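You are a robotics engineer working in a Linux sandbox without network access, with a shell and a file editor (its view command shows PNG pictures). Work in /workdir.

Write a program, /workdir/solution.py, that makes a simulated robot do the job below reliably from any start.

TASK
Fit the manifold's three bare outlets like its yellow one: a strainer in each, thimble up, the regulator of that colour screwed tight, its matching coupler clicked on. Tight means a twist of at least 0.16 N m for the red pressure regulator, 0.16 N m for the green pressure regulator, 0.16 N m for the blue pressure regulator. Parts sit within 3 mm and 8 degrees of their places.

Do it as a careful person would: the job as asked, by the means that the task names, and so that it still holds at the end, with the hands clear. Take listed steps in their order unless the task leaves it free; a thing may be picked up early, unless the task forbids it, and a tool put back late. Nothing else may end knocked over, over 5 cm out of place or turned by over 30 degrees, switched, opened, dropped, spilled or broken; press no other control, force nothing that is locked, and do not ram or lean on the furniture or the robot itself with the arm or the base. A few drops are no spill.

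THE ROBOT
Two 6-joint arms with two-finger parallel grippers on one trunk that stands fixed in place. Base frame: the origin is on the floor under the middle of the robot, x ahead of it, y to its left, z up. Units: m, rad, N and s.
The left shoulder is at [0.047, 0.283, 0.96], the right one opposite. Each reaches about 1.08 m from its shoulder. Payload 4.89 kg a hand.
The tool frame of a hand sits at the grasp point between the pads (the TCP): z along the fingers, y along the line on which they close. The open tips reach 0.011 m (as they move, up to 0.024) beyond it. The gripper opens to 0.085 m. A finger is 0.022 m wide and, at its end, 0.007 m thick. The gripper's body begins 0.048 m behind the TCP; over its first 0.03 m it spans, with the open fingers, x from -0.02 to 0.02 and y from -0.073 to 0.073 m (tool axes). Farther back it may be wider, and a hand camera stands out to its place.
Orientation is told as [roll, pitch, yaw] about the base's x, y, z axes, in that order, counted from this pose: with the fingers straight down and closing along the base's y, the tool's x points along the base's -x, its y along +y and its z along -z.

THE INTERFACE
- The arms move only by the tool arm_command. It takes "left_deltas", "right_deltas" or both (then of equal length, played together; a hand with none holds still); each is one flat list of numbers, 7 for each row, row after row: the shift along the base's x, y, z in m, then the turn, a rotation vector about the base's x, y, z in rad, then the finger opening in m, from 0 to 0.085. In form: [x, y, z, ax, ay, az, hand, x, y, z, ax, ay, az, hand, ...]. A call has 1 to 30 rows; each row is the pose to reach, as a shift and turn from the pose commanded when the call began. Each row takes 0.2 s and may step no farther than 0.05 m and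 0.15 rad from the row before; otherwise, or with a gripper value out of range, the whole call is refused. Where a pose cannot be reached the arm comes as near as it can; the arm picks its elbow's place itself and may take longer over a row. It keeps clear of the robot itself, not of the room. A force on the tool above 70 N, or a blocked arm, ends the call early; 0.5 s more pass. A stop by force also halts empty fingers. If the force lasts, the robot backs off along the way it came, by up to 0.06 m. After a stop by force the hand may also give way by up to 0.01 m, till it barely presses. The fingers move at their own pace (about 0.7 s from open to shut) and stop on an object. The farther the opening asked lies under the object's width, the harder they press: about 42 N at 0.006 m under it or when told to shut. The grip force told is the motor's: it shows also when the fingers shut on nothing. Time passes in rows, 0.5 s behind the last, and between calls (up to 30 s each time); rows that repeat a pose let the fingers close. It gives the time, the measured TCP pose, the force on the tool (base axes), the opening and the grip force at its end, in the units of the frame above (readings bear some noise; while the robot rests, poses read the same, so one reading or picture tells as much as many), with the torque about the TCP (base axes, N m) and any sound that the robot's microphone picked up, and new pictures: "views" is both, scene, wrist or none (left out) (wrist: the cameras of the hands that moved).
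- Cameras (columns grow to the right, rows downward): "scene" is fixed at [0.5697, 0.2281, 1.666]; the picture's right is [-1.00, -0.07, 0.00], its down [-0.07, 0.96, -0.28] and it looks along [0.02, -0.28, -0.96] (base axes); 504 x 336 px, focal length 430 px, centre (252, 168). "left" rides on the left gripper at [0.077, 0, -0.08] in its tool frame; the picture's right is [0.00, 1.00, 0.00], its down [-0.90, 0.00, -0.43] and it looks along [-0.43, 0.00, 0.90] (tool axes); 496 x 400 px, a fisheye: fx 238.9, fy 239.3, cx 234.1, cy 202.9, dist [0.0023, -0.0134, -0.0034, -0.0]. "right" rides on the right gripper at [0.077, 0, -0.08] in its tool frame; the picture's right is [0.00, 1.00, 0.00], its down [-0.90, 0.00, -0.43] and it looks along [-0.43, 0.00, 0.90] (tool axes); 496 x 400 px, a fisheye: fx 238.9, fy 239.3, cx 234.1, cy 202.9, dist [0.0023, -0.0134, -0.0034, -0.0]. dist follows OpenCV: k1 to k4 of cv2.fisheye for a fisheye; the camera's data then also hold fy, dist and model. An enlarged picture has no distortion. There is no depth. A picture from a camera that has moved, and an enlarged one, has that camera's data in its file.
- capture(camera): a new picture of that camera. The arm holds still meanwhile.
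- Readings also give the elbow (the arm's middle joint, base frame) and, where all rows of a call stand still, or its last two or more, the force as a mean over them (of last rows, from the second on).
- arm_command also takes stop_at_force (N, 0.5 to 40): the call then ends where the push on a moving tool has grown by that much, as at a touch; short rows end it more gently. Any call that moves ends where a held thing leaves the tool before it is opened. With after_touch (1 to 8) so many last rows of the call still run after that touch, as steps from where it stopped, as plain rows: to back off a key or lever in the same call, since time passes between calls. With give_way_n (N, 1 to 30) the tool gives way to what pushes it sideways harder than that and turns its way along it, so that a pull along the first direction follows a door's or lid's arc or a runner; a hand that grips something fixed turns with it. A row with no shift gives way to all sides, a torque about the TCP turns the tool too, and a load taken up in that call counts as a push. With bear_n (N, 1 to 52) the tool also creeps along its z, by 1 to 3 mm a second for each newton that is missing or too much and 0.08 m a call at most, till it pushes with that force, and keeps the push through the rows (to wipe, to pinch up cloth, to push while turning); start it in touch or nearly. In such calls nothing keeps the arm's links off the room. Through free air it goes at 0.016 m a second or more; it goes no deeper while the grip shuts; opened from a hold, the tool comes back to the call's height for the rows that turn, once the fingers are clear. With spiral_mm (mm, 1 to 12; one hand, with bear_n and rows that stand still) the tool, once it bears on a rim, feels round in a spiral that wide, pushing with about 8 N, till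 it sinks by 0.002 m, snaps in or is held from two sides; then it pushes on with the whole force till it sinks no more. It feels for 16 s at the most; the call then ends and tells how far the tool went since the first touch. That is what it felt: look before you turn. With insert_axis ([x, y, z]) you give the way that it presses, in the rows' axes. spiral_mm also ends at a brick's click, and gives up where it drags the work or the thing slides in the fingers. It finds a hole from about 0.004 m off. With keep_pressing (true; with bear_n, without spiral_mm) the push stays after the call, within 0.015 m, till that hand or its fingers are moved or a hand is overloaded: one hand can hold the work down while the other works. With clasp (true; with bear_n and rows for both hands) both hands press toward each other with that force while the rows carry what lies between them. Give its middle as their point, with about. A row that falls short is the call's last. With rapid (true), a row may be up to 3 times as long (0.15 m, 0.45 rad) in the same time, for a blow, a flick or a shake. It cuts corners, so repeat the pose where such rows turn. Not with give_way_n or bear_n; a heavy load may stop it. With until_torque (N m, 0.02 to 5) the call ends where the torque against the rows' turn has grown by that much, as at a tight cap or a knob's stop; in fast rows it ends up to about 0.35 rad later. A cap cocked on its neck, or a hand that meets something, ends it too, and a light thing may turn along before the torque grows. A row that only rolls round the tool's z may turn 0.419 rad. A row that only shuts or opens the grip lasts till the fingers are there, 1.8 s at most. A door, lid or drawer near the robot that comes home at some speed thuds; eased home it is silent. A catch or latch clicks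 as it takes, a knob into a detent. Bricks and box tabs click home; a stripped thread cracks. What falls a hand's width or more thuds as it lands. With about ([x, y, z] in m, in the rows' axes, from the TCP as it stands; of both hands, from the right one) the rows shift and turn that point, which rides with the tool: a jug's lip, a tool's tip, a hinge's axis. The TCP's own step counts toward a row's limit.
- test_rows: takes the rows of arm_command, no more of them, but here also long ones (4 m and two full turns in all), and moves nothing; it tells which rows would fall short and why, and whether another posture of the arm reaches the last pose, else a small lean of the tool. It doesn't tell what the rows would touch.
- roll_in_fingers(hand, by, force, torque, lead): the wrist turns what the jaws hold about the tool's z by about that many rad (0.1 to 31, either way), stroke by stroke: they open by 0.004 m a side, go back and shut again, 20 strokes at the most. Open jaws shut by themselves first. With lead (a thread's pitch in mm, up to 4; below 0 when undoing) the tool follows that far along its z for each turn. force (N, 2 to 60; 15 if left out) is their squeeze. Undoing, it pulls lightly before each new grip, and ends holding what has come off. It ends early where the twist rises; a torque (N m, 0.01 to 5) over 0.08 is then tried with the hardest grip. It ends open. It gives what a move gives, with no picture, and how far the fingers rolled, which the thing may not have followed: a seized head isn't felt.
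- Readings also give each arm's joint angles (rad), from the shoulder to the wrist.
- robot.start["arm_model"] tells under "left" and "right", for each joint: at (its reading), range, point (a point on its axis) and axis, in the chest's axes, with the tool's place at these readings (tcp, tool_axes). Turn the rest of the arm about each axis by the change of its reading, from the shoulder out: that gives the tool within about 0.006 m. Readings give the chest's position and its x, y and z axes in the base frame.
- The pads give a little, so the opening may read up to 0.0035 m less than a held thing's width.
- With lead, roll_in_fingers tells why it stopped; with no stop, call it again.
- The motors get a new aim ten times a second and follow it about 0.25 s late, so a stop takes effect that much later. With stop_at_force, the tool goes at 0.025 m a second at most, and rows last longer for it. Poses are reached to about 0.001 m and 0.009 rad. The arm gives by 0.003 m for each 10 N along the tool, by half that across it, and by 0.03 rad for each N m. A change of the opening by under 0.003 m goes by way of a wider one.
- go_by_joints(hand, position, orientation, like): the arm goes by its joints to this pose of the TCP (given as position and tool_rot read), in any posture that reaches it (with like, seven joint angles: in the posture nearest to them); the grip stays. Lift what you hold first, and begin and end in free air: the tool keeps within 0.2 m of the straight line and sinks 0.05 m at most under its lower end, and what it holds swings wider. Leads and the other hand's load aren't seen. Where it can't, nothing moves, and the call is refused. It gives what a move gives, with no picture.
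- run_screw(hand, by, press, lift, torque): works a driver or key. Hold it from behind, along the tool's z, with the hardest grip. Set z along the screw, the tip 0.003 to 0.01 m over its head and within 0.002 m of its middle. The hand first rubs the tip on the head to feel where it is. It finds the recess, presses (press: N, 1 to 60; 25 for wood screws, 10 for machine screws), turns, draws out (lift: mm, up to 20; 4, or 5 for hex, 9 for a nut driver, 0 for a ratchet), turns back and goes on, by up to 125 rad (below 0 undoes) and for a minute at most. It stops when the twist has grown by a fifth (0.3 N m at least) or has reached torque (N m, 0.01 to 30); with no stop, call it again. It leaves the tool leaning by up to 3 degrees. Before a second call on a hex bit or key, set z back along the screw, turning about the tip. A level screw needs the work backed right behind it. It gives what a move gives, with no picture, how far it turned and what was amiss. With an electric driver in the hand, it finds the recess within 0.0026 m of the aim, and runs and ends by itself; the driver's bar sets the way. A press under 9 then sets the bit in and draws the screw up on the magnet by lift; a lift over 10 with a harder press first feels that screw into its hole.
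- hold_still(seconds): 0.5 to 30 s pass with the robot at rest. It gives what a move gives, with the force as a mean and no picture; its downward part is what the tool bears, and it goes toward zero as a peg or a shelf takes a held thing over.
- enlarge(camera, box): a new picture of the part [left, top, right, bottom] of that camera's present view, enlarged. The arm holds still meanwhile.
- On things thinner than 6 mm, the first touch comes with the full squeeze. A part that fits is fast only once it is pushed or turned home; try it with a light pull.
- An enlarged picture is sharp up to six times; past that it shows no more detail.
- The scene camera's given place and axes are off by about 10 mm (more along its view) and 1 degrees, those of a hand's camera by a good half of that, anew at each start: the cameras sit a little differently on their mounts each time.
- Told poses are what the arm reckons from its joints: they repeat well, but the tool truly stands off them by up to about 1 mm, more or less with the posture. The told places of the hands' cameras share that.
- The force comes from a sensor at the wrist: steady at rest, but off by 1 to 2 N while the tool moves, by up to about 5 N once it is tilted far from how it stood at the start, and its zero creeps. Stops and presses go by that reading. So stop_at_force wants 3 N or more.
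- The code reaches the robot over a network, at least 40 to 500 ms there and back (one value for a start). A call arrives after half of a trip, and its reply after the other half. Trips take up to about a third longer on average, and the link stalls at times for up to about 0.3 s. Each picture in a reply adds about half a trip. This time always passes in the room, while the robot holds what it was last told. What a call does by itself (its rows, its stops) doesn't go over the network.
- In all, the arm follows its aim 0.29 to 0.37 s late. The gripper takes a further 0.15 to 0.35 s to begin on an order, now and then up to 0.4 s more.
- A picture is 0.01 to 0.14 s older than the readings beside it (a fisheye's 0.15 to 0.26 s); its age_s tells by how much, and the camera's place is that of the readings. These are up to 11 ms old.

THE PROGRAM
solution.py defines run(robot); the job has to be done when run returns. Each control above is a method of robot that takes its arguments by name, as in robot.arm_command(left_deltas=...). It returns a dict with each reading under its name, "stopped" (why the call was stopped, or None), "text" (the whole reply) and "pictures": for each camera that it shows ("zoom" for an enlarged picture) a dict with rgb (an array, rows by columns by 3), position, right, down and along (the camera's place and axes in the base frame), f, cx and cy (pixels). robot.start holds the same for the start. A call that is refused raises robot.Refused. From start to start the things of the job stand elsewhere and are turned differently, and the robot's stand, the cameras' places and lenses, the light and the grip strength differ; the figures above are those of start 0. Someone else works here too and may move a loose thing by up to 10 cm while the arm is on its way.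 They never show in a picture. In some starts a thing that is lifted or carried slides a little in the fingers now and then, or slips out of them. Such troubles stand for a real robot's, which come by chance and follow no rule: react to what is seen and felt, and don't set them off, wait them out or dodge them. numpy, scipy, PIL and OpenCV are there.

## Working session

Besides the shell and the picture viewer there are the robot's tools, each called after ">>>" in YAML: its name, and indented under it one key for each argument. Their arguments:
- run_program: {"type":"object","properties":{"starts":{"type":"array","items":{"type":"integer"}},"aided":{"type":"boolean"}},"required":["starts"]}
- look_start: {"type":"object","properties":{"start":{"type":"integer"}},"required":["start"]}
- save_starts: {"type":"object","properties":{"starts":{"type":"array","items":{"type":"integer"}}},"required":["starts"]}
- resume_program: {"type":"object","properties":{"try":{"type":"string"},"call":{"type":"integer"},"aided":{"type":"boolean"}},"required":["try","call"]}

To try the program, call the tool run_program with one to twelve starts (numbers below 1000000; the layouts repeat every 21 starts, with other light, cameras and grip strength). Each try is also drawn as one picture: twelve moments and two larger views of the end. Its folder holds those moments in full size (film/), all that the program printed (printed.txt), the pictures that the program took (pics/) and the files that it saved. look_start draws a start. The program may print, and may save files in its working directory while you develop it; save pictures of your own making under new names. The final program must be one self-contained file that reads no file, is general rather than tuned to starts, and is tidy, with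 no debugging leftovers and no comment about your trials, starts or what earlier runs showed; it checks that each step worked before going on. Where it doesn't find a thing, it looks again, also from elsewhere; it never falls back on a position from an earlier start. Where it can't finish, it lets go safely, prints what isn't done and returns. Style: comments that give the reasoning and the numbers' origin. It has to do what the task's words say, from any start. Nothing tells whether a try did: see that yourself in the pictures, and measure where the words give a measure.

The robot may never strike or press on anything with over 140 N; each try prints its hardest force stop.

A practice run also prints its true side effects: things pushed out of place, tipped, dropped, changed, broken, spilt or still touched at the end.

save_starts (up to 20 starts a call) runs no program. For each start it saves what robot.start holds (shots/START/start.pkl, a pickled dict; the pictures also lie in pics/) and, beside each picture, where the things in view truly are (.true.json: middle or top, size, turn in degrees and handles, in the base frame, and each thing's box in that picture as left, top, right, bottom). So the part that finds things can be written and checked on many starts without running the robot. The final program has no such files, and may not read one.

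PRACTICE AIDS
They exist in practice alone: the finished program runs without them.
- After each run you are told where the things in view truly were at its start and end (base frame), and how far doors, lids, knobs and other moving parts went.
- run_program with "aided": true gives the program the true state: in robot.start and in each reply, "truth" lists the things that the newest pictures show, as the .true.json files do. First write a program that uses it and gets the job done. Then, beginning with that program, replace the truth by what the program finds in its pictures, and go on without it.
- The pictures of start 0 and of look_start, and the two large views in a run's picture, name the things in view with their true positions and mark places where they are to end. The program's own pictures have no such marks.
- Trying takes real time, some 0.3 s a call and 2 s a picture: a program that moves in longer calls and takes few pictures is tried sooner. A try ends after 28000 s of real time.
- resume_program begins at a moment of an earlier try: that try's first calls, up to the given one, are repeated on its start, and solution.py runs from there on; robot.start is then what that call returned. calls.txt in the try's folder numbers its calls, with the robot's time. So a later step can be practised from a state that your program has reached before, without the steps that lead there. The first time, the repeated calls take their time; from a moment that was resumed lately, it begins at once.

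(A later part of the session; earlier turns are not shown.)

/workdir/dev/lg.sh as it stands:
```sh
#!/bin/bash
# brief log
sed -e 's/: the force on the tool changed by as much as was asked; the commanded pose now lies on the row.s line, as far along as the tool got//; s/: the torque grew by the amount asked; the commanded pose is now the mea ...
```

```bash
cd /workdir; for s in 3 7; do echo "--- $s"; dev/lg.sh 021_start$s | grep "=== \|^The\|^Scr\|^Not\|calibrated\|strokes\|== search\|== relay" | cut -c1-150 | uniq -c -f2; done; for s in 4 10 12 18; do echo "--- $s"; dev/lg.sh 021_start$s | grep "^The\|^Scr\|^Not\|strokes\|== search\|== relay\|^0\.\|^-0\." | cut -c1-110; done
```

```text
--- 3
      1 [  23.0 #16] calibrated right mount [-2.2  1.4 -1.1 -3.8 -0.4  5. ] bias [0. 0. 0.] middle [ 0.7259 -0.0618  0.7878] gains [1.0712 1.     0.9927]
      1 [  54.1 #45] calibrated left mount [ 3.8  0.6 -0.3 -1.   1.5 -8.6] bias [-1.3  1.9 -0.6] middle [ 0.7259 -0.0618  0.7878] gains [1.0827 1.     0.9758]
      1 [  61.8 #57] === FIT red strainer [ 656.3 -216.3  720.8] ax s0.76 -> blue left cost 0.0 tilt 0.00 yaws -0.01 -0.05
      1 [  83.7 #73] === FIT red strainer [637.9 115.9 720.8] ax s0.85 -> red left cost 0.3 tilt 0.00 yaws -0.02 -0.55
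      1 [ 105.9 #88] == relay ['red strainer [ 698.4 -189.2  720.8] ax s0.80']
      1 The strainer for the green outlet: there is no room to grip it.
      1 [ 108.8 #89] == relay ['red strainer [ 698.4 -189.2  720.8] ax s0.80']
      1 The strainer for the green outlet: there is no room to grip it.
      1 [ 111.3 #90] == relay ['red strainer [ 698.4 -189.2  720.8] ax s0.80']
      1 The strainer for the green outlet: there is no room to grip it.
      1 [ 113.7 #91] === FIT red regulator [ 605.6 -146.8  720.8] ax s0.69 -> red left cost 0.3 tilt 0.00 yaws 0.02 -0.81
      1 [ 137.1 #106]    strokes left 0.0 2.18 -3.02
      1 [ 206.8 #144] === FIT blue regulator [764.4 -92.4 720.8] ax s0.70 -> blue left cost 1.3 tilt 0.00 yaws -0.08 -0.05
      1 [ 235.7 #162]    strokes left 0.0 2.03 -3.17
      1 [ 303.9 #199] === FIT red coupler [763.3 238.3 720.8] ax s0.84 -> red left cost 0.1 tilt 0.00 yaws 0.06 -0.03
      1 [ 336.8 #220] === FIT blue coupler [679.7 -66.2 720.8] ax s0.55 -> blue left cost 1.0 tilt 0.10 yaws 0.03 -0.05
      1 Not done on the green outlet: strainer, regulator, tightening, coupler.
--- 7
      1 [  22.0 #16] calibrated right mount [-3.6 -3.2  1.6  7.3 -5.9 -2.3] bias [0. 0. 0.] middle [ 0.8245 -0.0107  0.7872] gains [1.0589 1.     0.951 ]
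      1 [  53.8 #45] calibrated left mount [ 1.5 -3.6  1.7 -3.4  4.2 -1.3] bias [ 0.7  1.9 -0.9] middle [ 0.8245 -0.0107  0.7872] gains [1.0357 1.     0.9861]
      1 [  61.6 #57] === FIT red strainer [759.9 -43.3 720.2] ax s0.82 -> red left cost 0.4 tilt 0.00 yaws -0.03 -0.58
      1 [  94.0 #74] === FIT red strainer [ 661.1 -159.7  720.2] ax s0.72 -> green left cost 0.5 tilt 0.10 yaws 0.04 -0.01
      1 [ 114.3 #89] === FIT red strainer [ 731.2 -275.5  720.2] ax s0.77 -> blue right cost 0.5 tilt 0.00 yaws 0.02 0.08
      1 The strainer for the blue outlet: the fingers did not close on the part.
      1 [ 130.0 #97] == search [(<<run_path>.Shape object at 0x7fea1da1c6e0>, 'red')]
      1 [ 132.4 #102] === FIT red strainer [ 826.3 -297.6  720.2] ax s0.75 -> blue right cost 0.0 tilt 0.00 yaws -0.02 0.08
      1 [ 155.2 #119] === FIT green regulator [657.7 239.3 720.2] ax s0.70 -> green right cost 0.0 tilt 0.00 yaws 0.03 0.04
      1 [ 178.1 #133]    strokes right 0.0 2.9 -2.3
      1 [ 248.5 #172] === FIT red regulator [ 789.  -153.6  720.2] ax s0.77 -> red right cost 0.9 tilt 0.00 yaws 0.31 -0.79
      1 [ 272.4 #186]    strokes right 0.0 2.98 -2.22
      1 [ 352.5 #230] == relay ['blue regulator [864.9 -14.6 720.2] ax s0.74']
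      1 The regulator for the blue outlet: there is no room to grip it.
      1 [ 355.5 #231] == relay ['blue regulator [864.9 -14.6 720.2] ax s0.74']
      1 The regulator for the blue outlet: there is no room to grip it.
      1 [ 357.9 #232] == relay ['blue regulator [864.9 -14.6 720.2] ax s0.74']
      1 The regulator for the blue outlet: there is no room to grip it.
      1 [ 360.3 #233] === FIT red coupler [730.1   5.5 720.2] ax s0.79 -> red right cost 0.1 tilt 0.00 yaws 0.01 -0.01
      1 [ 383.0 #250] === FIT green coupler [756.3 120.7 720.2] ax s0.78 -> green right cost 0.7 tilt 0.00 yaws 0.25 0.04
      1 Not done on the blue outlet: regulator, tightening, coupler.
--- 4
[ 160.5 #123]    strokes left 0.0 2.1 -3.1
0.27 0.26 0.27 0.30 0.29 0.28 0.55 [ 229.8 #160]    close pic 160 green regulator [724.5 -95.8 777.7] ax s0.78
[ 255.4 #176]    strokes left 0.0 2.03 -3.17
0.25 0.27 0.25 0.28 0.30 0.29 0.30 0.28 0.53 [ 326.1 #215]    close pic 215 blue regulator [ 724.3 -167.9  777
[ 357.6 #233]    strokes right 0.0 2.96 -2.24
0.24 0.27 0.28 0.24 0.25 0.23 0.26 0.43 [ 430.5 #271]    close pic 271 red regulator [724.6 -23.8 777.7] ax s0
--- 10
[ 198.3 #121]    strokes right 0.0 2.69 -2.51
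0.27 0.30 0.30 0.27 0.33 0.48 [ 277.9 #157]    close pic 157 blue regulator [ 774.8 -218.4  778.2] ax s0.81 c0
[ 304.7 #172]    strokes right 0.0 2.88 -2.32
0.29 0.29 0.33 0.49 [ 381.4 #206]    close pic 206 red regulator [775.  -74.2 778.2] ax s0.77 c0.93 d[-0.1 -0.
[ 417.3 #224]    strokes right 0.0 2.79 -2.41
0.26 0.30 0.29 0.30 0.28 0.41 [ 504.7 #261]    close pic 261 green regulator [ 774.7 -146.4  778.2] ax s0.80 c
--- 12
[ 145.6 #106]    strokes left 0.0 2.99 -2.21
0.18 0.18 0.21 0.23 0.23 0.26 0.28 0.26 0.30 0.29 0.31 0.29 0.72 [ 228.4 #149]    close pic 149 green regulato
[ 252.2 #164]    strokes left 0.0 3.11 -2.09
0.26 0.28 0.27 0.31 0.31 0.33 0.33 0.45 [ 325.6 #202]    close pic 202 red regulator [599.2 566.5 777. ] ax s0
[ 355.0 #220]    strokes left 0.0 2.88 -2.32
0.20 0.23 0.21 0.24 0.27 0.28 0.29 0.31 0.29 0.30 0.29 0.63 [ 435.8 #262]    close pic 262 blue regulator [701
--- 18
[ 204.0 #124]    strokes left 0.0 2.06 -3.14
0.19 0.21 0.21 0.24 0.26 0.26 0.25 0.28 0.28 0.26 0.30 0.30 0.28 0.38 [ 291.9 #168]    close pic 168 green reg
[ 318.3 #183]    strokes left 0.0 1.97 -3.23
0.23 0.28 0.28 0.29 0.29 0.27 0.28 0.37 [ 397.2 #221]    close pic 221 blue regulator [ 575.3 -117.7  777.9] a
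[ 429.2 #239]    strokes left 0.0 2.16 -3.04
0.27 0.27 0.28 0.31 0.30 0.30 0.27 0.40 [ 508.2 #277]    close pic 277 red regulator [575.1  26.4 777.9] ax s0
```

```bash
cd /workdir; ls; ls dev runs; wc -l dev/*.py; cat dev/build.sh; cat dev/lg.sh; cat dev/ed.py
```

```text
dev
pics
runs
shots
solution.py
start0
dev:
base.py
base2.py
build.sh
core.py
debug.py
ed.py
fit0.py
grip.py
lay.pkl
lay.py
lg.sh
mont.py
p1_see.py
p2_hand.py
p3_bench.py
p4_job.py
p5_run.py
t1.py
t2.py
t3.py
t4.py
t5.py
x_out.npy

runs:
002_start1
004_start0
005_start0
006_start0
007_start0
008_start0
009_start0
010_start0
011_start0
012_start0
013_start0
014_start0
017_start0
017_start2
018_start0
019_start1
019_start2
020_start1
021_start10
021_start12
021_start18
021_start3
021_start4
021_start7
    41 dev/base.py
    66 dev/base2.py
  1432 dev/core.py
   151 dev/debug.py
    10 dev/ed.py
    90 dev/fit0.py
    21 dev/grip.py
    17 dev/lay.py
    14 dev/mont.py
   443 dev/p1_see.py
   261 dev/p2_hand.py
    99 dev/p3_bench.py
   616 dev/p4_job.py
    13 dev/p5_run.py
     6 dev/t1.py
    24 dev/t2.py
    28 dev/t3.py
    29 dev/t4.py
    16 dev/t5.py
  3377 total
#!/bin/bash
cd /workdir/dev
cat p1_see.py p2_hand.py p3_bench.py p4_job.py p5_run.py > core.py
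if [ "$1" = final ]; then cp core.py ../solution.py; else cat core.py debug.py > ../solution.py; fi
python3 -m pyflakes core.py 2>/dev/null; python3 -c "import runpy; runpy.run_path('../solution.py')" && wc -l core.py
#!/bin/bash
# brief log
sed -e 's/: the force on the tool changed by as much as was asked; the commanded pose now lies on the row.s line, as far along as the tool got//; s/: the torque grew by the amount asked; the commanded pose is now the measured one//; s/np.float64(\(-\?[0-9]*\.[0-9][0-9]\)[0-9]*)/\1/g; s/ (left hand)//; s/ (right hand)//; s/stop_at_force/saf/; s/ \[\]//g' runs/$1/printed.txt
def sub(p, old, new):
    s=open(p).read()
    assert s.count(old)==1, (p, s.count(old), old[:70])
    open(p,'w').write(s.replace(old,new))
def between(p, a, b, new):
    s=open(p).read()
    assert s.count(a)==1, (p, s.count(a), a[:70])
    i=s.index(a); j=s.index(b,i+1) if b else len(s)
    open(p,'w').write(s[:i]+new+s[j:])
P1,P2,P3,P4,P5,D=['/workdir/dev/'+n for n in ('p1_see.py','p2_hand.py','p3_bench.py','p4_job.py','p5_run.py','debug.py')]
```

```bash
cd /workdir; cat dev/p1_see.py
```

```text
"""Fit the manifold's three bare outlets like its yellow one.

The program finds the manifold, calibrates each hand camera on its outlets and
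then sets the three strainers, screws down the three regulators and clicks on
the three couplers.  Every part is a body of revolution, so one matcher finds
it on the bench, in the fingers and in its seat.  Units: m, rad, N; the tables
of sizes are in mm.
"""
import itertools
from dataclasses import dataclass, replace
from functools import lru_cache

import cv2
import numpy as np
from scipy.optimize import least_squares
from scipy.spatial.transform import Rotation

MM = 0.001
UP = np.array([0.0, 0.0, 1.0])
CIRCLE = np.array([[np.cos(a), np.sin(a), 0.0] for a in np.arange(32) * np.pi / 16])
COLOURS = ("red", "green", "blue")


# ------------------------------------------------------------------- shapes

class Shape:
    """A body of revolution, given by the corners (radius, height, marks) of its section.

    Marks: "e", the corner shows as an edge; "w", the wall up to the next corner
    shows as an outline; "c", that wall has the part's colour.
    """

    def __init__(self, name, corners):
        self.name = name
        self.section = np.array([corner[:2] for corner in corners]) * MM
        self.marks = [corner[2] for corner in corners]
        self.radius, self.height = self.section.max(axis=0)
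        self.walls = [i for i in range(len(corners) - 1)
                      if corners[i + 1][1] > corners[i][1]]
        painted = [self.section[i:i + 2, 1] for i in self.walls if "c" in self.marks[i]]
        self.paint_height = (np.min(painted) + np.max(painted)) / 2

    def contains(self, radius, height):
        inside = np.zeros(radius.shape, bool)
        for (r0, h0), (r1, h1) in zip(self.section, self.section[1:]):
            if h0 != h1:
                crossing = r0 + (height - h0) * (r1 - r0) / (h1 - h0)
                inside ^= ((h0 > height) != (h1 > height)) & (radius < crossing)
        return inside

    def contour(self, eye):
        """Points and tangents of the edges that an eye sees, all in the shape's frame."""
        def ring(radius, height, angles):
            return np.stack(np.broadcast_arrays(
                radius * np.cos(angles), radius * np.sin(angles), height), axis=-1)

        points, tangents = [], []
        for i, (radius, height) in enumerate(self.section):
            if "e" in self.marks[i]:
                angles = np.arange(0, 2 * np.pi, 1.2 * MM / radius)
                points.append(ring(radius, height, angles))
                tangents.append(ring(1.0, 0.0, angles + np.pi / 2))
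            if "w" in self.marks[i]:
                widening, rise = self.section[i + 1] - self.section[i]
                cosine = (radius + widening / rise * (eye[2] - height)) / np.hypot(*eye[:2])
                steps = np.arange(0.6 * MM, rise, 1.2 * MM) / rise
                for side in (-1, 1) if abs(cosine) < 1 else ():
                    angle = np.arctan2(eye[1], eye[0]) + side * np.arccos(cosine)
                    points.append(ring(radius + widening * steps, height + rise * steps, angle))
                    tangents.append(np.tile(ring(widening / rise, 1.0, angle), (len(steps), 1)))
        points, tangents = np.vstack(points), np.vstack(tangents)
        sight = unit(eye - points)[:, None] * np.geomspace(0.4 * MM, 80 * MM, 30)[:, None]
        sight += points[:, None]
        hidden = self.contains(np.hypot(sight[..., 0], sight[..., 1]) + 0.02 * MM, sight[..., 2])
        seen = ~hidden.any(axis=1)
        return points[seen], tangents[seen]


# The sections were measured by triangulation in enlarged pictures, to about 0.1 mm.
STRAINER = Shape("strainer", [
    (0, 0, ""), (9.5, 0, "ewc"), (9.5, 6, "e"), (6.8, 6, "c"), (6.8, 7, "ew"), (6.8, 19, "w"),
    (4.6, 22, "e"), (0, 22, "")])
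REGULATOR = Shape("regulator", [
    (0, 0, ""), (17.5, 0, "ew"), (17.5, 12.3, "e"), (16, 12.3, "ewc"), (16, 38, "ewc"),
    (11, 42.7, "e"), (10.5, 42.7, ""), (10.5, 45.2, ""), (7.95, 45.2, "w"), (7.95, 57, "e"),
    (7.95, 59, "ew"), (7.95, 61, ""), (6, 64.5, ""), (0, 64.5, "")])
COUPLER = Shape("coupler", [
    (0, 0, ""), (14, 0, "ewc"), (14, 20, "ec"), (13, 21, ""), (12, 21, "ew"), (12, 28.6, "ew"),
    (5.7, 33.6, "w"), (5.7, 43, "w"), (4.8, 48.7, "e"), (3.5, 48.7, "e"), (0, 48.7, "")])
# An outlet's height counts from its rim: coloured collar, threaded spigot, counterbore.
OUTLET = Shape("outlet", [
    (0, -21.2, ""), (18, -21.2, "ewc"), (18, -12.3, "e"), (13, -12.3, "ew"), (13, 0, "e"),
    (10, 0, "e"), (10, -5.2, ""), (5.85, -5.2, "e"), (0, -5.2, "")])


@dataclass(frozen=True)
class Handling:
    """How a part is gripped, and its foot's heights over the outlet's rim on the way to its place."""
    width: float        # of the wall that the pads hold
    grip: float         # height of the pads' lowest corner over the foot
    opening: float      # that passes over the part with room to spare
    entry: float        # where it first comes down over something
    inside: float       # a foot lower than this has found the way in
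    rest: float         # where its own weight leaves it
    home: float


HANDLING = {STRAINER: Handling(*np.array([13.6, 9, 25, 0, -2.5, -5.1, -5.1]) * MM),
            REGULATOR: Handling(*np.array([32, 18, 41, 17, -2.5, -5.2, -10.2]) * MM),
            COUPLER: Handling(*np.array([28, 5, 38, 54.3, 50, 43.3, 34.5]) * MM)}
THREAD_TURN = 6 * np.pi     # from where a regulator rests to its seat
OUTLET_SPACING = 72 * MM
RIM_OVER_BENCH = 67 * MM
USUAL_BENCH = 0.72      # a workbench's height: it only aims the first look, then it is measured


@dataclass(eq=False)
class Body:
    """A shape somewhere: foot is the middle of its base, axis points to its top."""
    shape: Shape
    colour: str
    foot: np.ndarray
    axis: np.ndarray
    score: float = 0.0

    def at(self, height):
        return self.foot + height * self.axis

    def frame(self):
        # Any direction that no resting part points along will do to fix the turn about the axis.
        across = unit(np.cross(self.axis, [0.6, 0.48, 0.64]))
        return np.column_stack([across, np.cross(self.axis, across), self.axis])

    def upright(self):
        return self.axis[2] > 0.9

    def kind(self):
        return self.shape, self.colour

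    def rings(self):
        """Points round the body, one ring for each corner of its section."""
        radii, heights = self.shape.section.T[:, :, None, None]
        return self.foot + radii * (CIRCLE @ self.frame().T) + heights * self.axis

    def slices(self):
        """The body as convex pieces, each given by its corner points."""
        rings = self.rings()
        return [rings[i:i + 2].reshape(-1, 3) for i in self.shape.walls]

    def columns(self):
        """Upright columns (x, y, radius, top) that hold the body between them."""
        radii, heights = self.shape.section.T
        centres = self.foot + heights[:, None] * self.axis
        return np.column_stack([centres[:, :2], radii, centres[:, 2] + radii * np.hypot(*self.axis[:2])])


def unit(vectors):
    return vectors / np.linalg.norm(vectors, axis=-1, keepdims=True)


def level(heading):
    return np.array([np.cos(heading), np.sin(heading), 0.0])


def turn(vector):
    return Rotation.from_rotvec(vector).as_matrix()


def wrapped(angle):
    return (angle + np.pi) % (2 * np.pi) - np.pi


def apart(a, b):
    """The distance of two points as seen from above."""
    return float(np.hypot(a[0] - b[0], a[1] - b[1]))


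def resting(body, bench, middle, heading, rise):
    """The body on the bench, its coloured middle over a point and its axis `rise` above level."""
    axis = np.cos(rise) * level(heading) + np.sin(rise) * UP
    foot = np.array([middle[0], middle[1], 0.0]) - body.shape.paint_height * axis
    foot[2] = bench + np.max(body.shape.section @ [np.cos(rise), -np.sin(rise)])
    return replace(body, foot=foot, axis=axis)


# ----------------------------------------------------------------- pictures

WOOD = np.array([1.16, 1.0, 0.84])      # the bench's red, green and blue in neutral light
ROOM = np.array([1.09, 1.0, 0.90])      # the same for bench and floor together


def gains_for(pixels, wanted):
    """Channel gains that take a camera's colour cast out, from pixels of a known colour."""
    pixels = pixels.reshape(-1, 3).astype(float)
    pixels = pixels[(pixels.min(axis=1) > 45) & (pixels.max(axis=1) < 235)]
    if len(pixels) < 100:
        return np.ones(3)
    return wanted / np.median(pixels / pixels[:, 1:2], axis=0)


class Camera:
    """The camera of a picture; mount is its offset and turn from the place that is told."""

    def __init__(self, picture, mount=np.zeros(6)):
        self.picture = picture
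        self.focal = np.array([picture["f"], picture.get("fy", picture["f"])])
        self.centre = np.array([picture["cx"], picture["cy"]])
        self.fisheye = picture.get("model") == "fisheye"
        self.size = np.array(picture["rgb"].shape[1::-1])
        self.place(mount)

    def place(self, mount):
        told = np.column_stack([self.picture[key] for key in ("right", "down", "along")])
        self.eye = self.picture["position"] + told @ mount[:3]
        self.axes = told @ turn(mount[3:])

    def bend(self, angle):
        return angle * np.polyval([*self.picture["dist"][::-1], 1.0], angle ** 2)

    def project(self, points):
        local = (points - self.eye) @ self.axes
        if self.fisheye:
            off = np.maximum(np.hypot(local[..., 0], local[..., 1]), 1e-9)
            stretch = self.bend(np.minimum(np.arctan2(off, local[..., 2]), 1.6)) / off
        else:
            stretch = 1 / np.maximum(local[..., 2], 1e-3)
        return self.centre + self.focal * local[..., :2] * stretch[..., None]

    def point_at(self, pixel, height):
        """Where a pixel's ray meets a level plane; None if it runs too flat to tell."""
        plane = (np.asarray(pixel) - self.centre) / self.focal
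        if self.fisheye:
            angles = np.linspace(0, 1.5, 150)
            bent = max(np.hypot(*plane), 1e-9)
            plane = plane / bent * np.tan(np.interp(bent, self.bend(angles), angles))
        ray = unit(self.axes @ [*plane, 1.0])
        return self.eye + ray * (height - self.eye[2]) / ray[2] if ray[2] < -0.3 else None

    def scale(self, point):
        """Pixels to the metre at a point."""
        side = unit(np.cross(point - self.eye, self.axes[:, 1]))
        return np.linalg.norm(self.project(point + side * MM) - self.project(point)) / MM

    def draw(self, canvas, points, value, corner=0):
        """Fills the outline of a convex solid on a canvas that begins at a corner pixel."""
        pixels = np.clip(self.project(points), -2e4, 2e4) - corner - 0.5
        hull = cv2.convexHull(np.round(pixels * 8).astype(np.int32))
        cv2.fillConvexPoly(canvas, hull, value, shift=3)


class View(Camera):
    """A picture with its colours set right, its paints from 0 to 1 and a mask of what is in view."""

    def __init__(self, picture, mount=np.zeros(6), gains=None):
        super().__init__(picture, mount)
        gains = gains_for(picture["rgb"], ROOM) if gains is None else gains
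        self.rgb = cv2.GaussianBlur((picture["rgb"] * gains).astype(np.float32), (0, 0), 0.8)
        self.clear = np.zeros(self.rgb.shape[:2], np.float32)
        self.clear[2:-2, 2:-2] = 1
        r, g, b = cv2.split(self.rgb + 6)       # the 6 keeps the grain of black from counting

        def excess(high, low, start, full):
            return np.clip(((high - low) / (high + low) - start) / (full - start), 0, 1)

        # Each ramp starts past what wood and grey reach and ends at the paint in shadow.
        self.paint = {"red": excess(r, g, 0.13, 0.24),
                      "green": excess(g, np.maximum(r, b), 0.015, 0.09),
                      "blue": excess(b, r, 0.07, 0.19),
                      "yellow": excess(g, b, 0.19, 0.32) * (1 - excess(r, g, 0.16, 0.24)) * (r > g)}

    def cover(self, solids, margin=1):
        """Masks convex solids, and a margin of pixels round them, as hiding the view."""
        canvas = np.zeros(self.clear.shape, np.uint8)
        for points in solids:
            self.draw(canvas, points, 1)
        self.clear[widen(canvas, margin) > 0] = 0

    def share_seen(self, body):
        """How much of a body's length is in clear view."""
        heights = np.linspace(0, body.shape.height, 12)[None, :, None]
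        return sample(self.clear, self.project(body.at(heights))).mean()

    def silhouette(self, body, corner, side):
        """A window of the picture with 1 where the body shows and 2 where its colour does."""
        canvas = np.zeros((side, side), np.uint8)
        eye_height = (self.eye - body.foot) @ body.axis
        farness = [abs(body.shape.section[i:i + 2, 1].mean() - eye_height) for i in body.shape.walls]
        slices = body.slices()
        for n in np.argsort(farness)[::-1]:
            self.draw(canvas, slices[n], 1 + ("c" in body.shape.marks[body.shape.walls[n]]), corner)
        return canvas


def sample(image, pixels):
    """An image's values at a two-dimensional array of pixels; 0 outside of it."""
    pixels = (pixels - 0.5).astype(np.float32)
    return cv2.remap(image, pixels[..., 0], pixels[..., 1], cv2.INTER_LINEAR)


def widen(mask, pixels):
    side = 2 * int(round(pixels)) + 1
    return cv2.dilate(mask.astype(np.uint8), cv2.getStructuringElement(cv2.MORPH_ELLIPSE, (side, side)))


def match_colour(view, body, span):
    """Slides a body level by up to `span` to where its colour fits best; scores 0 to 1."""
    middle = body.at(body.shape.paint_height)
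    pixel, scale = view.project(middle), view.scale(middle)
    if (np.abs(pixel - view.size / 2) > view.size / 2).any():
        return replace(body, score=0.0)
    half, slack = int(scale * (body.shape.radius + 18 * MM)), int(scale * span) + 1
    corner = np.round(pixel).astype(int) - half
    drawn = view.silhouette(body, corner, 2 * half)
    wanted = (drawn == 2).astype(np.float32)
    # The colour must be missing on the body's other faces and on a band round the painted one.
    judged = np.maximum(widen(wanted, 3 * MM * scale), drawn > 0).astype(np.float32)
    shift = np.float32([[1, 0, slack - corner[0]], [0, 1, slack - corner[1]]])

    def overlap(image, template):
        window = cv2.warpAffine(image, shift, (2 * (half + slack),) * 2, flags=cv2.INTER_NEAREST)
        return np.maximum(cv2.matchTemplate(window, template, cv2.TM_CCORR), 0)

    paint, area = view.paint[body.colour] * view.clear, wanted.sum() + 1
    shown = np.maximum(overlap(view.clear, wanted), 0.6 * area)
    likeness = overlap(paint, wanted) / np.sqrt(shown * (overlap(paint ** 2, judged) + 0.03 * area))
    _, score, _, best = cv2.minMaxLoc(likeness)
    moved = view.point_at(pixel + best - slack, middle[2])
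    if moved is None:
        return replace(body, score=0.0)
    return replace(body, foot=body.foot + moved - middle, score=score)


class Trace:
    """The picture's edges that lie within `span` of a body's contour."""

    def __init__(self, view, body, span):
        frame = body.frame()
        points, tangents = body.shape.contour((view.eye - body.foot) @ frame)
        placed = body.foot + points @ frame.T
        pixels = view.project(placed)
        along = view.project(placed + 0.1 * MM * tangents @ frame.T) - pixels + 1e-9
        keep = sample(view.clear, pixels[None])[0] > 0.9
        self.view, self.scale = view, view.scale(body.at(body.shape.paint_height))
        self.tried = max(int(keep.sum()), len(keep) // 2)
        keep[0] |= not keep.any()
        points, pixels, normals = points[keep], pixels[keep], unit(along[keep, ::-1] * [-1, 1])

        reach = np.ceil(max(2.0, span * self.scale))
        steps = np.arange(-reach - 1, reach + 1.1, 0.5)
        colours = sample(view.rgb, pixels[:, None] + normals[:, None] * steps[:, None])
        slope = np.linalg.norm(colours[:, 2:] - colours[:, :-2], axis=2)
        before, here, after = slope[:, :-2], slope[:, 1:-1], slope[:, 2:]
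        steps = steps[2:-2]
        # An edge has to stand out from the grain, which is about 2 grey levels a pixel.
        peaks = (here >= before) & (here > after) & (here > 3.0)
        best = np.argmax(peaks * here * np.exp(-0.5 * (steps / reach) ** 2), axis=1)
        rows = np.arange(len(best))
        bulge = np.minimum(before - 2 * here + after, -1e-6)
        offsets = steps[best] + 0.25 * ((before - after) / bulge)[rows, best]
        found = peaks[rows, best]
        self.points, self.normals = points[found], normals[found]
        self.edges = (pixels + normals * offsets[:, None])[found]

    def misses(self, body):
        """How far the body's contour lies from the edges, in mm."""
        pixels = self.view.project(body.foot + self.points @ body.frame().T)
        return ((pixels - self.edges) * self.normals).sum(axis=1) / self.scale / MM

    def support(self, body):
        """The share of the contour that has an edge right on it."""
        near = max(0.3, 0.8 / self.scale / MM)
        return np.count_nonzero(np.abs(self.misses(body)) < near) / self.tried


def match_edges(view, build, spreads):
    """Fits build(x), a body with x = 0 as first guess, to the edges; spreads is x's prior doubt."""
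    x, spreads = np.zeros(len(spreads)), np.asarray(spreads)
    for span in (1.6, 1.0, 0.6):
        trace = Trace(view, build(x), span * MM)
        x = least_squares(lambda x: np.r_[trace.misses(build(x)), 0.3 * x / spreads], x,
                          loss="cauchy", f_scale=span / 4, x_scale=spreads, max_nfev=8).x
    return replace(build(x), score=trace.support(build(x)))


def match_pose(view, body, rise=0.01 * MM, lean=1e-4):
    """Edge fit of a body whose place is in doubt, and its height and lean by as much as given."""
    middle = body.at(body.shape.paint_height)

    def build(x):
        axis = turn(body.frame()[:, :2] @ x[3:]) @ body.axis
        return replace(body, foot=middle + x[:3] - body.shape.paint_height * axis, axis=axis)

    return match_edges(view, build, [5 * MM, 5 * MM, rise, lean, lean])


def match(view, body, span, **doubts):
    """Finds a body by its colour, then by its edges; the score is the product of both fits."""
    guess = match_colour(view, body, span)
    if guess.score < 0.3:
        return replace(body, score=0.0)
    found = match_pose(view, guess, **doubts)
    return replace(found, score=found.score * guess.score)


def find_manifold(view, bench):
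    """The best row of a yellow stack and three coloured collars: its score and its outlets."""
    step, corner = 4 * MM, np.array([0.1, -1.0])
    grid = corner + step * np.mgrid[:275, :500].transpose(1, 2, 0)

    def from_above(image, height, blur):
        pixels = view.project(np.dstack([grid, np.full(grid.shape[:2], bench + height)]))
        return cv2.GaussianBlur(sample(image, pixels), (0, 0), blur / step)

    collar = RIM_OVER_BENCH + OUTLET.paint_height
    # A collar fills a quarter or more of the spot round its axis; more than that adds nothing.
    collars = {colour: np.minimum(from_above(view.paint[colour], collar, 11 * MM) * 4, 1)
               for colour in COLOURS}
    stack = np.prod([from_above(view.paint["yellow"], collar + rise, 9 * MM)
                     for rise in (0, 0.03, 0.06)], axis=0) ** (1 / 3)
    red, _, blue = cv2.split(view.rgb + 6)
    grey = np.clip(1.5 - np.abs(np.log(red / blue)) / 0.18, 0, 1)
    pipe = from_above(grey, collar / 2, 6 * MM)

    cells = np.argwhere(stack > 0.15)[:, None]
    if not 0 < len(cells) < 20000:
        return 0.0, []
    headings = np.radians(np.arange(0, 360, 1.5))
    way = np.column_stack([np.cos(headings), np.sin(headings)]) * OUTLET_SPACING / step

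    def along(image, places):
        return sample(image, (cells + places * way)[..., ::-1] + 0.5)

    common = np.sqrt(along(stack, 0)) * (0.2 + sum(along(pipe, n) for n in (0.5, 1.5, 2.5)) / 3)
    best = (0.0, [])
    for order in itertools.permutations(COLOURS):
        score = common * np.prod([along(collars[colour], n + 1) for n, colour in enumerate(order)], axis=0)
        cell, heading = np.unravel_index(score.argmax(), score.shape)
        if score.max() > best[0]:
            places = corner + step * (cells[cell] + np.arange(4)[:, None] * way[heading])
            outlets = [Body(OUTLET, colour, np.array([*place, bench + RIM_OVER_BENCH]), UP)
                       for colour, place in zip(("yellow", *order), places)]
            best = (float(score.max()), outlets)
    return best
```

```bash
cd /workdir; cat dev/p2_hand.py dev/p3_bench.py
```

```text
# -------------------------------------------------------------------- hands

DOWN = np.diag([-1.0, 1.0, -1.0])       # the tool's axes with the fingers straight down
TIPS = 24 * MM                          # how far the tips lie beyond the TCP, up to 40 mm open
HALF_PAD = 11 * MM
ROW_SHIFT, ROW_TURN = 0.04, 0.135       # a little under what a row may step
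STIFFNESS = 1.8 / MM                    # N/m that a command past a hard contact presses with

# The arm's sizes, as robot.start["arm_model"] gives them.
PAN_AXIS = np.array([0.06, 0.42, 0.96])
WRIST_ASIDE, WRIST_LINK, TOOL_LENGTH = 0.134, 0.100, 0.242
WORK_STRETCH, FULL_STRETCH = 0.80, 0.812    # of 0.817: the elbow stays bent by 0.4 or 0.2 rad
MOST_ROLL = 2.7                         # the last joint ends at 3.05 rad


class Trouble(Exception):
    """A step went wrong; whoever catches this looks again and tries anew."""


@dataclass(eq=False)
class Pose:
    """A pose of the TCP with the closing line level; tilt leans the wrist to the camera's side."""
    position: np.ndarray
    yaw: float
    tilt: float = 0.0

    def axes(self):
        return turn(self.yaw * UP) @ turn([0.0, -self.tilt, 0.0]) @ DOWN

    def place(self, points):
        """Points of the tool frame, in the base frame."""
        return self.position + points @ self.axes().T

    def shifted(self, shift):
        return replace(self, position=self.position + shift)

    def at_height(self, height):
        return self.shifted((height - self.position[2]) * UP)

    def path_to(self, goal, stride=ROW_SHIFT):
        shift, spin, lean = goal.position - self.position, goal.yaw - self.yaw, goal.tilt - self.tilt
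        count = int(max(np.linalg.norm(shift) / stride, np.hypot(spin, lean) / ROW_TURN)) + 1
        return [Pose(self.position + share * shift, self.yaw + share * spin, self.tilt + share * lean)
                for share in np.arange(1, count + 1) / count]


def grip_pose(part, yaw, tilt):
    """The pose that holds an upright part; a tilt dips one corner of the pads, so they stay higher."""
    pose = Pose(part.at(HANDLING[part.shape].grip + HALF_PAD * abs(np.sin(tilt))), yaw, tilt)
    return pose.shifted(-TIPS * pose.axes()[:, 2])


def hand_blocks(opening):
    """The hand as blocks (x, y, z from and to) in the tool frame, measured in pictures of it."""
    y = opening / 2 / MM
    finger = [(-11, 11, y, y + 7, -14, 24),         # pad
              (-7, 7, y + 7, y + 13, -23, 18),      # its backing
              (-14, 14, y, y + 31, -40, -17),       # knuckle
              (-14, 14, 0, y + 38, -56, -40),       # links
              (-14, 14, 0, 69, -95, -56)]
    other = [(x0, x1, -y1, -y0, z0, z1) for x0, x1, y0, y1, z0, z1 in finger]
    body = [(-20, 20, -42, 42, -105, -49),          # palm
            (-38, 38, -38, 38, -170, -105),         # motor
            (-55, -30, -16, 16, -125, -85),         # plug
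            (30, 65, -15, 15, -125, -95),           # the camera's bracket
            (65, 100, -15, 15, -115, -80),          # camera
            (-60, 60, -60, 60, -300, -170)]         # wrist
    return np.reshape(finger + other, (-1, 3, 2)) * MM, np.reshape(body, (-1, 3, 2)) * MM


@lru_cache
def hand_points(opening):
    """Points all over the hand, closer together than the thinnest obstacle is wide."""
    points = []
    for block in np.vstack(hand_blocks(opening)):
        lines = [np.linspace(low, high, 2 + int((high - low) / (8 * MM))) for low, high in block]
        grid = np.array(list(itertools.product(*lines)))
        points.append(grid[np.isclose(grid[:, :, None], block).any(axis=(1, 2))])
    return np.vstack(points)


class Hand:
    """One arm with its gripper and camera."""

    def __init__(self, robot, side):
        self.robot, self.side, self.reply = robot, side, robot.start
        self.sign = 1 if side == "left" else -1
        self.base = PAN_AXIS * [1, self.sign, 1]
        self.opening = min(self.read("width"), 0.085)
        self.mount, self.gains = np.zeros(6), None
        self.bias = np.zeros(3)     # what this arm reads beyond the arm that was calibrated first
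        self.held = None            # the part in the fingers, in the tool frame
        self.snapped = False        # whether a snap was heard since the part was gripped
        self.lens = robot.start["pictures"][side]
        self.lens_at = self.position(), self.axes()

    def read(self, name):
        return np.array(self.reply[f"{self.side}_{name}"])

    def position(self):
        return self.read("position") - self.bias

    def axes(self):
        return Rotation.from_euler("xyz", self.read("tool_rot")).as_matrix() @ DOWN

    def force(self):
        return self.read("mean force" if f"{self.side}_mean force" in self.reply else "force")

    def pose(self):
        position, axes = self.position(), self.axes()
        # The yaw counts on from the arm's own heading, as the last joint does.
        heading = self.heading(position)
        yaw = heading + wrapped(np.arctan2(-axes[0, 1], axes[1, 1]) - heading)
        return Pose(position, yaw, np.arctan2(level(yaw) @ axes[:, 2], -axes[2, 2]))

    def heading(self, wrist):
        """The way that the arm points when its wrist is over a place."""
        x, y, _ = wrist - self.base
        return np.arctan2(y, x) + self.sign * np.arcsin(min(WRIST_ASIDE / np.hypot(x, y), 1))

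    def reaches(self, pose, stretch=WORK_STRETCH):
        along = pose.axes()[:, 2]
        wrist = pose.position - TOOL_LENGTH * along
        heading = self.heading(wrist)
        aside = level(heading + np.pi / 2)
        arm = wrist - self.base + self.sign * WRIST_ASIDE * aside - WRIST_LINK * unit(np.cross(along, aside))
        return np.linalg.norm(arm) < stretch and abs(pose.yaw - heading) < MOST_ROLL

    def vantage(self, point, height, yaw, tilt=0.0):
        """A pose at a height that points the fingers at a point, or the nearest one in reach."""
        pose = Pose(point - (height - point[2]) * np.tan(tilt) * level(yaw), yaw, tilt).at_height(height)
        for _ in range(100):
            if self.reaches(pose):
                return pose
            pose = pose.shifted(0.01 * unit((self.base - pose.position) * [1, 1, 0]))
        raise Trouble("no pose in reach to look from")

    # Motion

    def send(self, rows, **options):
        """One call with rows of shift and turn; tells why it ended early, if it did."""
        deltas = [float(value) for row in rows for value in (*row, self.opening)]
        try:
            self.reply = self.robot.arm_command(**{f"{self.side}_deltas": deltas}, **options)
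        except self.robot.Refused as refusal:
            raise Trouble(f"a move was refused: {refusal}") from refusal
        self.snapped |= "heard: snap" in self.reply["text"]
        if self.held is not None and self.read("width") < HANDLING[self.held.shape].width / 2:
            self.held = None
            raise Trouble("the part slipped out of the fingers")
        return self.reply["stopped"]

    def row_to(self, pose, origin=None):
        """The shift and turn to a pose, from another one or else from where the hand is."""
        position, axes = (origin.position, origin.axes()) if origin else (self.position(), self.axes())
        return np.r_[pose.position - position, Rotation.from_matrix(pose.axes() @ axes.T).as_rotvec()]

    def follow(self, path, origin=None, **options):
        """Plays a path; counted from a given origin, its rows leave a push that is on as it is."""
        # Still rows at the end let the lagging arm come to rest before it is read or looks.
        path, stopped = path + path[-1:] * 2, None
        while path and not stopped:
            # A call turns by less than half a turn, so that its rotation vectors are unambiguous.
            poses = list(itertools.takewhile(lambda pose: abs(pose.yaw - path[0].yaw) < 2.55, path[:30]))
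            stopped = self.send([self.row_to(pose, origin) for pose in poses], **options)
            path, origin = path[len(poses):], poses[-1]
        return stopped

    def go(self, *goals):
        """Moves through free air, stopping at each goal so as not to cut its corner."""
        for targets in (goals, goals[-1:]):
            path = [self.pose()]
            for goal in targets:
                path += path[-1:] + path[-1].path_to(goal)
            stopped = self.follow(path[2:])
            miss = np.linalg.norm(self.position() - goals[-1].position)
            if miss < 3 * MM and not stopped:
                return
            if stopped or miss > 20 * MM:
                break
        raise Trouble(f"the {self.side} hand did not get there ({stopped or 'out of reach'})")

    def feel(self, goal, force):
        """Moves slowly and ends at a touch, whose push the robot then takes away; tells if there was one."""
        return bool(self.follow(self.pose().path_to(goal, 5 * MM), stop_at_force=force))

    def reach_down(self, goal):
        """Lowers the open fingers round a part."""
        if self.feel(goal, 6) and self.position()[2] > goal.position[2] + 2 * MM:
            raise Trouble("the fingers met something on the way down")

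    def nudge(self, shift):
        """Shifts the commanded pose; in contact that changes the push instead of the place."""
        self.send([[*shift, 0, 0, 0]] * 3)

    def settle(self, goal):
        """Reaches a pose to 0.4 mm: the joints stick, so each try takes a run-up."""
        run_up = np.array([3 * MM, 3 * MM, 4 * MM, 0.015, 0.015, 0.015])
        for _ in range(4):
            row = self.row_to(goal)
            if np.hypot(*row[:2]) < 0.4 * MM and np.linalg.norm(row[3:]) < 0.01:
                break
            self.send([row + run_up] * 2 + [row] * 3)

    def set_fingers(self, opening):
        self.opening = opening
        self.nudge(np.zeros(3))

    # The part in the fingers

    def hold(self, part):
        """Notes how a part sits in the tool; the flat pads keep its axis in the plane between them."""
        axes = self.axes() * [1, 0, 1]
        self.held = replace(part, foot=(part.foot - self.position()) @ axes, axis=unit(part.axis @ axes))

    def load(self):
        """The held part, in the base frame."""
        axes = self.axes()
        return replace(self.held, foot=self.position() + axes @ self.held.foot, axis=axes @ self.held.axis)

    def pose_for(self, foot, yaw):
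        """The pose that stands the held part upright on a point."""
        pose = Pose(foot, yaw, np.arctan2(-self.held.axis[0], -self.held.axis[2]))
        return pose.shifted(-pose.axes() @ self.held.foot)

    def let_go(self):
        opening, self.held = HANDLING[self.held.shape].opening, None
        self.set_fingers(opening)

    def points(self):
        """Points all over the hand and what it holds, in the tool frame."""
        if self.held is None:
            return hand_points(self.opening)
        return np.vstack([hand_points(HANDLING[self.held.shape].width), *self.held.rings()])

    # Pictures

    def view(self, picture):
        view = View(dict(picture, position=picture["position"] - self.bias), self.mount, self.gains)
        pose, (fingers, _) = self.pose(), hand_blocks(self.read("width"))
        view.cover(pose.place(np.array(list(itertools.product(*block)))) for block in fingers)
        return view

    def picture(self):
        return self.view(self.robot.capture(camera=self.side)["pictures"][self.side])

    def zoom(self, point, radius):
        """An enlarged picture of what lies within a radius of a point."""
        position, axes = self.lens_at
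        carry = self.axes() @ axes.T
        lens = {key: carry @ self.lens[key] for key in ("right", "down", "along")}
        lens["position"] = self.position() + carry @ (self.lens["position"] - position)
        camera = Camera({**self.lens, **lens}, self.mount)
        pixel, half = camera.project(point), radius * camera.scale(point)
        box = np.clip([pixel - half, pixel + half], 0, camera.size)
        if (box[1] - box[0]).min() < half / 2:
            raise Trouble("the place to look at is out of view")
        reply = self.robot.enlarge(camera=self.side, box=box.ravel().tolist())
        return self.view(reply["pictures"]["zoom"])


# ---------------------------------------------------------------- the bench

STACK_HEIGHT = 0.150        # of a finished outlet over the bench; nothing near it is taller
BOX_HEIGHT = 0.11           # of the batteries with their terminals


class Bench:
    """What is known to stand on the bench: the manifold, the parts and the dark boxes behind."""

    def __init__(self, outlets):
        self.outlets = {outlet.colour: outlet for outlet in outlets}
        self.middle = np.mean([outlet.foot for outlet in outlets], axis=0)
        self.height = self.middle[2] - RIM_OVER_BENCH
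        self.along = unit(outlets[-1].foot - outlets[0].foot)
        side = np.cross(UP, self.along)
        self.behind = side * np.sign(side @ self.middle)
        self.facing = np.arctan2(self.behind[1], self.behind[0])
        self.fitted = {colour: [] for colour in COLOURS}
        self.fitted["yellow"] = [self.seat(shape, "yellow") for shape in (REGULATOR, COUPLER)]
        self.loose = []
        self.cells = self.spot(*np.mgrid[-0.45:0.45:0.006, 0.04:0.22:0.006])
        self.seen_dark, self.seen_through = np.zeros((2, *self.cells.shape[:2]), bool)

    def spot(self, along, behind):
        """Points of the bench top, counted from the manifold's middle."""
        return (self.middle - RIM_OVER_BENCH * UP + np.multiply.outer(along, self.along)
                + np.multiply.outer(behind, self.behind))

    def seat(self, shape, colour):
        """A part as it will sit on an outlet."""
        foot = self.outlets[colour].foot + HANDLING[shape].home * UP
        return Body(shape, "red" if shape is STRAINER else colour, foot, UP)

    def stack(self, colour):
        return [self.outlets[colour], *self.fitted[colour]]

    def posts(self, along, behind, radius, top):
        spots = self.spot(*np.broadcast_arrays(along, behind)).reshape(-1, 3)
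        return np.column_stack(np.broadcast_arrays(*spots[:, :2].T, radius, self.height + top))

    def note_boxes(self, view):
        """Carves the boxes out of a picture: where light wood shows through, nothing stands."""
        red, green, blue = cv2.split(view.rgb + 6)
        dark = (green < 0.55 * np.percentile(green, 70)) & (red < 1.2 * blue)
        # Closing the mask by 5 pixels fills the white lettering.
        dark = 1 - widen(1 - widen(dark, 5), 5).astype(np.float32)
        for height in (0.0, 0.04, 0.08):
            pixels = view.project(self.cells + height * UP)
            self.seen_dark |= sample(dark * view.clear, pixels) > 0.5
            self.seen_through |= sample((1 - dark) * view.clear, pixels) > 0.5

    def columns(self, without=()):
        """Everything on the bench as upright columns (x, y, radius, top)."""
        pipe = self.posts(np.arange(-0.138, 0.135, 0.008), 0.0, 20 * MM, 42 * MM)
        bolts = self.posts([[-0.072], [0.072]], [-0.027, 0.027], 7 * MM, 9 * MM)
        # A box is at least five cells wide; plank gaps and black nuts are not.
        dark = (self.seen_dark & ~self.seen_through).astype(np.uint8)
        cells = self.cells[cv2.morphologyEx(dark, cv2.MORPH_OPEN, np.ones((5, 5))) > 0]
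        boxes = np.column_stack([cells[:, :2], np.tile([5 * MM, self.height + BOX_HEIGHT], (len(cells), 1))])
        bodies = sum((self.stack(colour) for colour in self.outlets), self.loose)
        return np.vstack([pipe, bolts, boxes, *(body.columns() for body in bodies if body not in without)])

    def mask(self, view, without=(), above=0.0):
        """Covers in a view what is known to be there, except for what lies under a height."""
        columns = self.columns(without)
        view.cover(np.vstack([[x, y, z] + radius * CIRCLE[::2] for z in (self.height, top)])
                   for x, y, radius, top in columns[columns[:, 3] > above])


# A pose costs more with each of these margins that the hand does not keep.
MARGINS = np.array([1.5, 3, 5, 8, 12, 20]) * MM
CROWDING_COSTS = (0.0, 0.1, 0.5, 1.2, 3.0, 7.0, np.inf)


class Room:
    """Maps of how high things stand on the bench, grown by each of the margins."""
    CELL, CELLS = 1.5 * MM, 1000

    def __init__(self, bench, without=()):
        self.corner = bench.middle[:2] - self.CELL * self.CELLS / 2
        self.maps = np.full((len(MARGINS), self.CELLS, self.CELLS), bench.height, np.float32)
        # A clear jug does not show, so the far side of the bench counts as built up.
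        far_side = bench.posts(np.arange(-0.6, 0.6, 0.03), 0.245, 0.1, STACK_HEIGHT)
        columns = np.vstack([bench.columns(without), far_side])
        for x, y, radius, top in columns[np.argsort(columns[:, 3])]:
            centre = np.round(([x, y] - self.corner) / self.CELL * 16).astype(int)
            for margin, heights in zip(MARGINS, self.maps):
                cv2.circle(heights, centre, int((radius + margin) / self.CELL * 16), top + margin, -1, shift=4)

    def overlaps(self, points):
        """For each margin, how far the points would have to rise to keep it."""
        x, y = np.clip((points[:, :2] - self.corner) / self.CELL + 0.5, 0, self.CELLS - 1).astype(int).T
        return (self.maps[:, y, x] - points[:, 2]).max(axis=1)

    def cost(self, pose, opening):
        """How tight a pose is; things stand on the bench, so the way down to it is no tighter."""
        return CROWDING_COSTS[np.count_nonzero(self.overlaps(pose.place(hand_points(opening))) > 0)]
```

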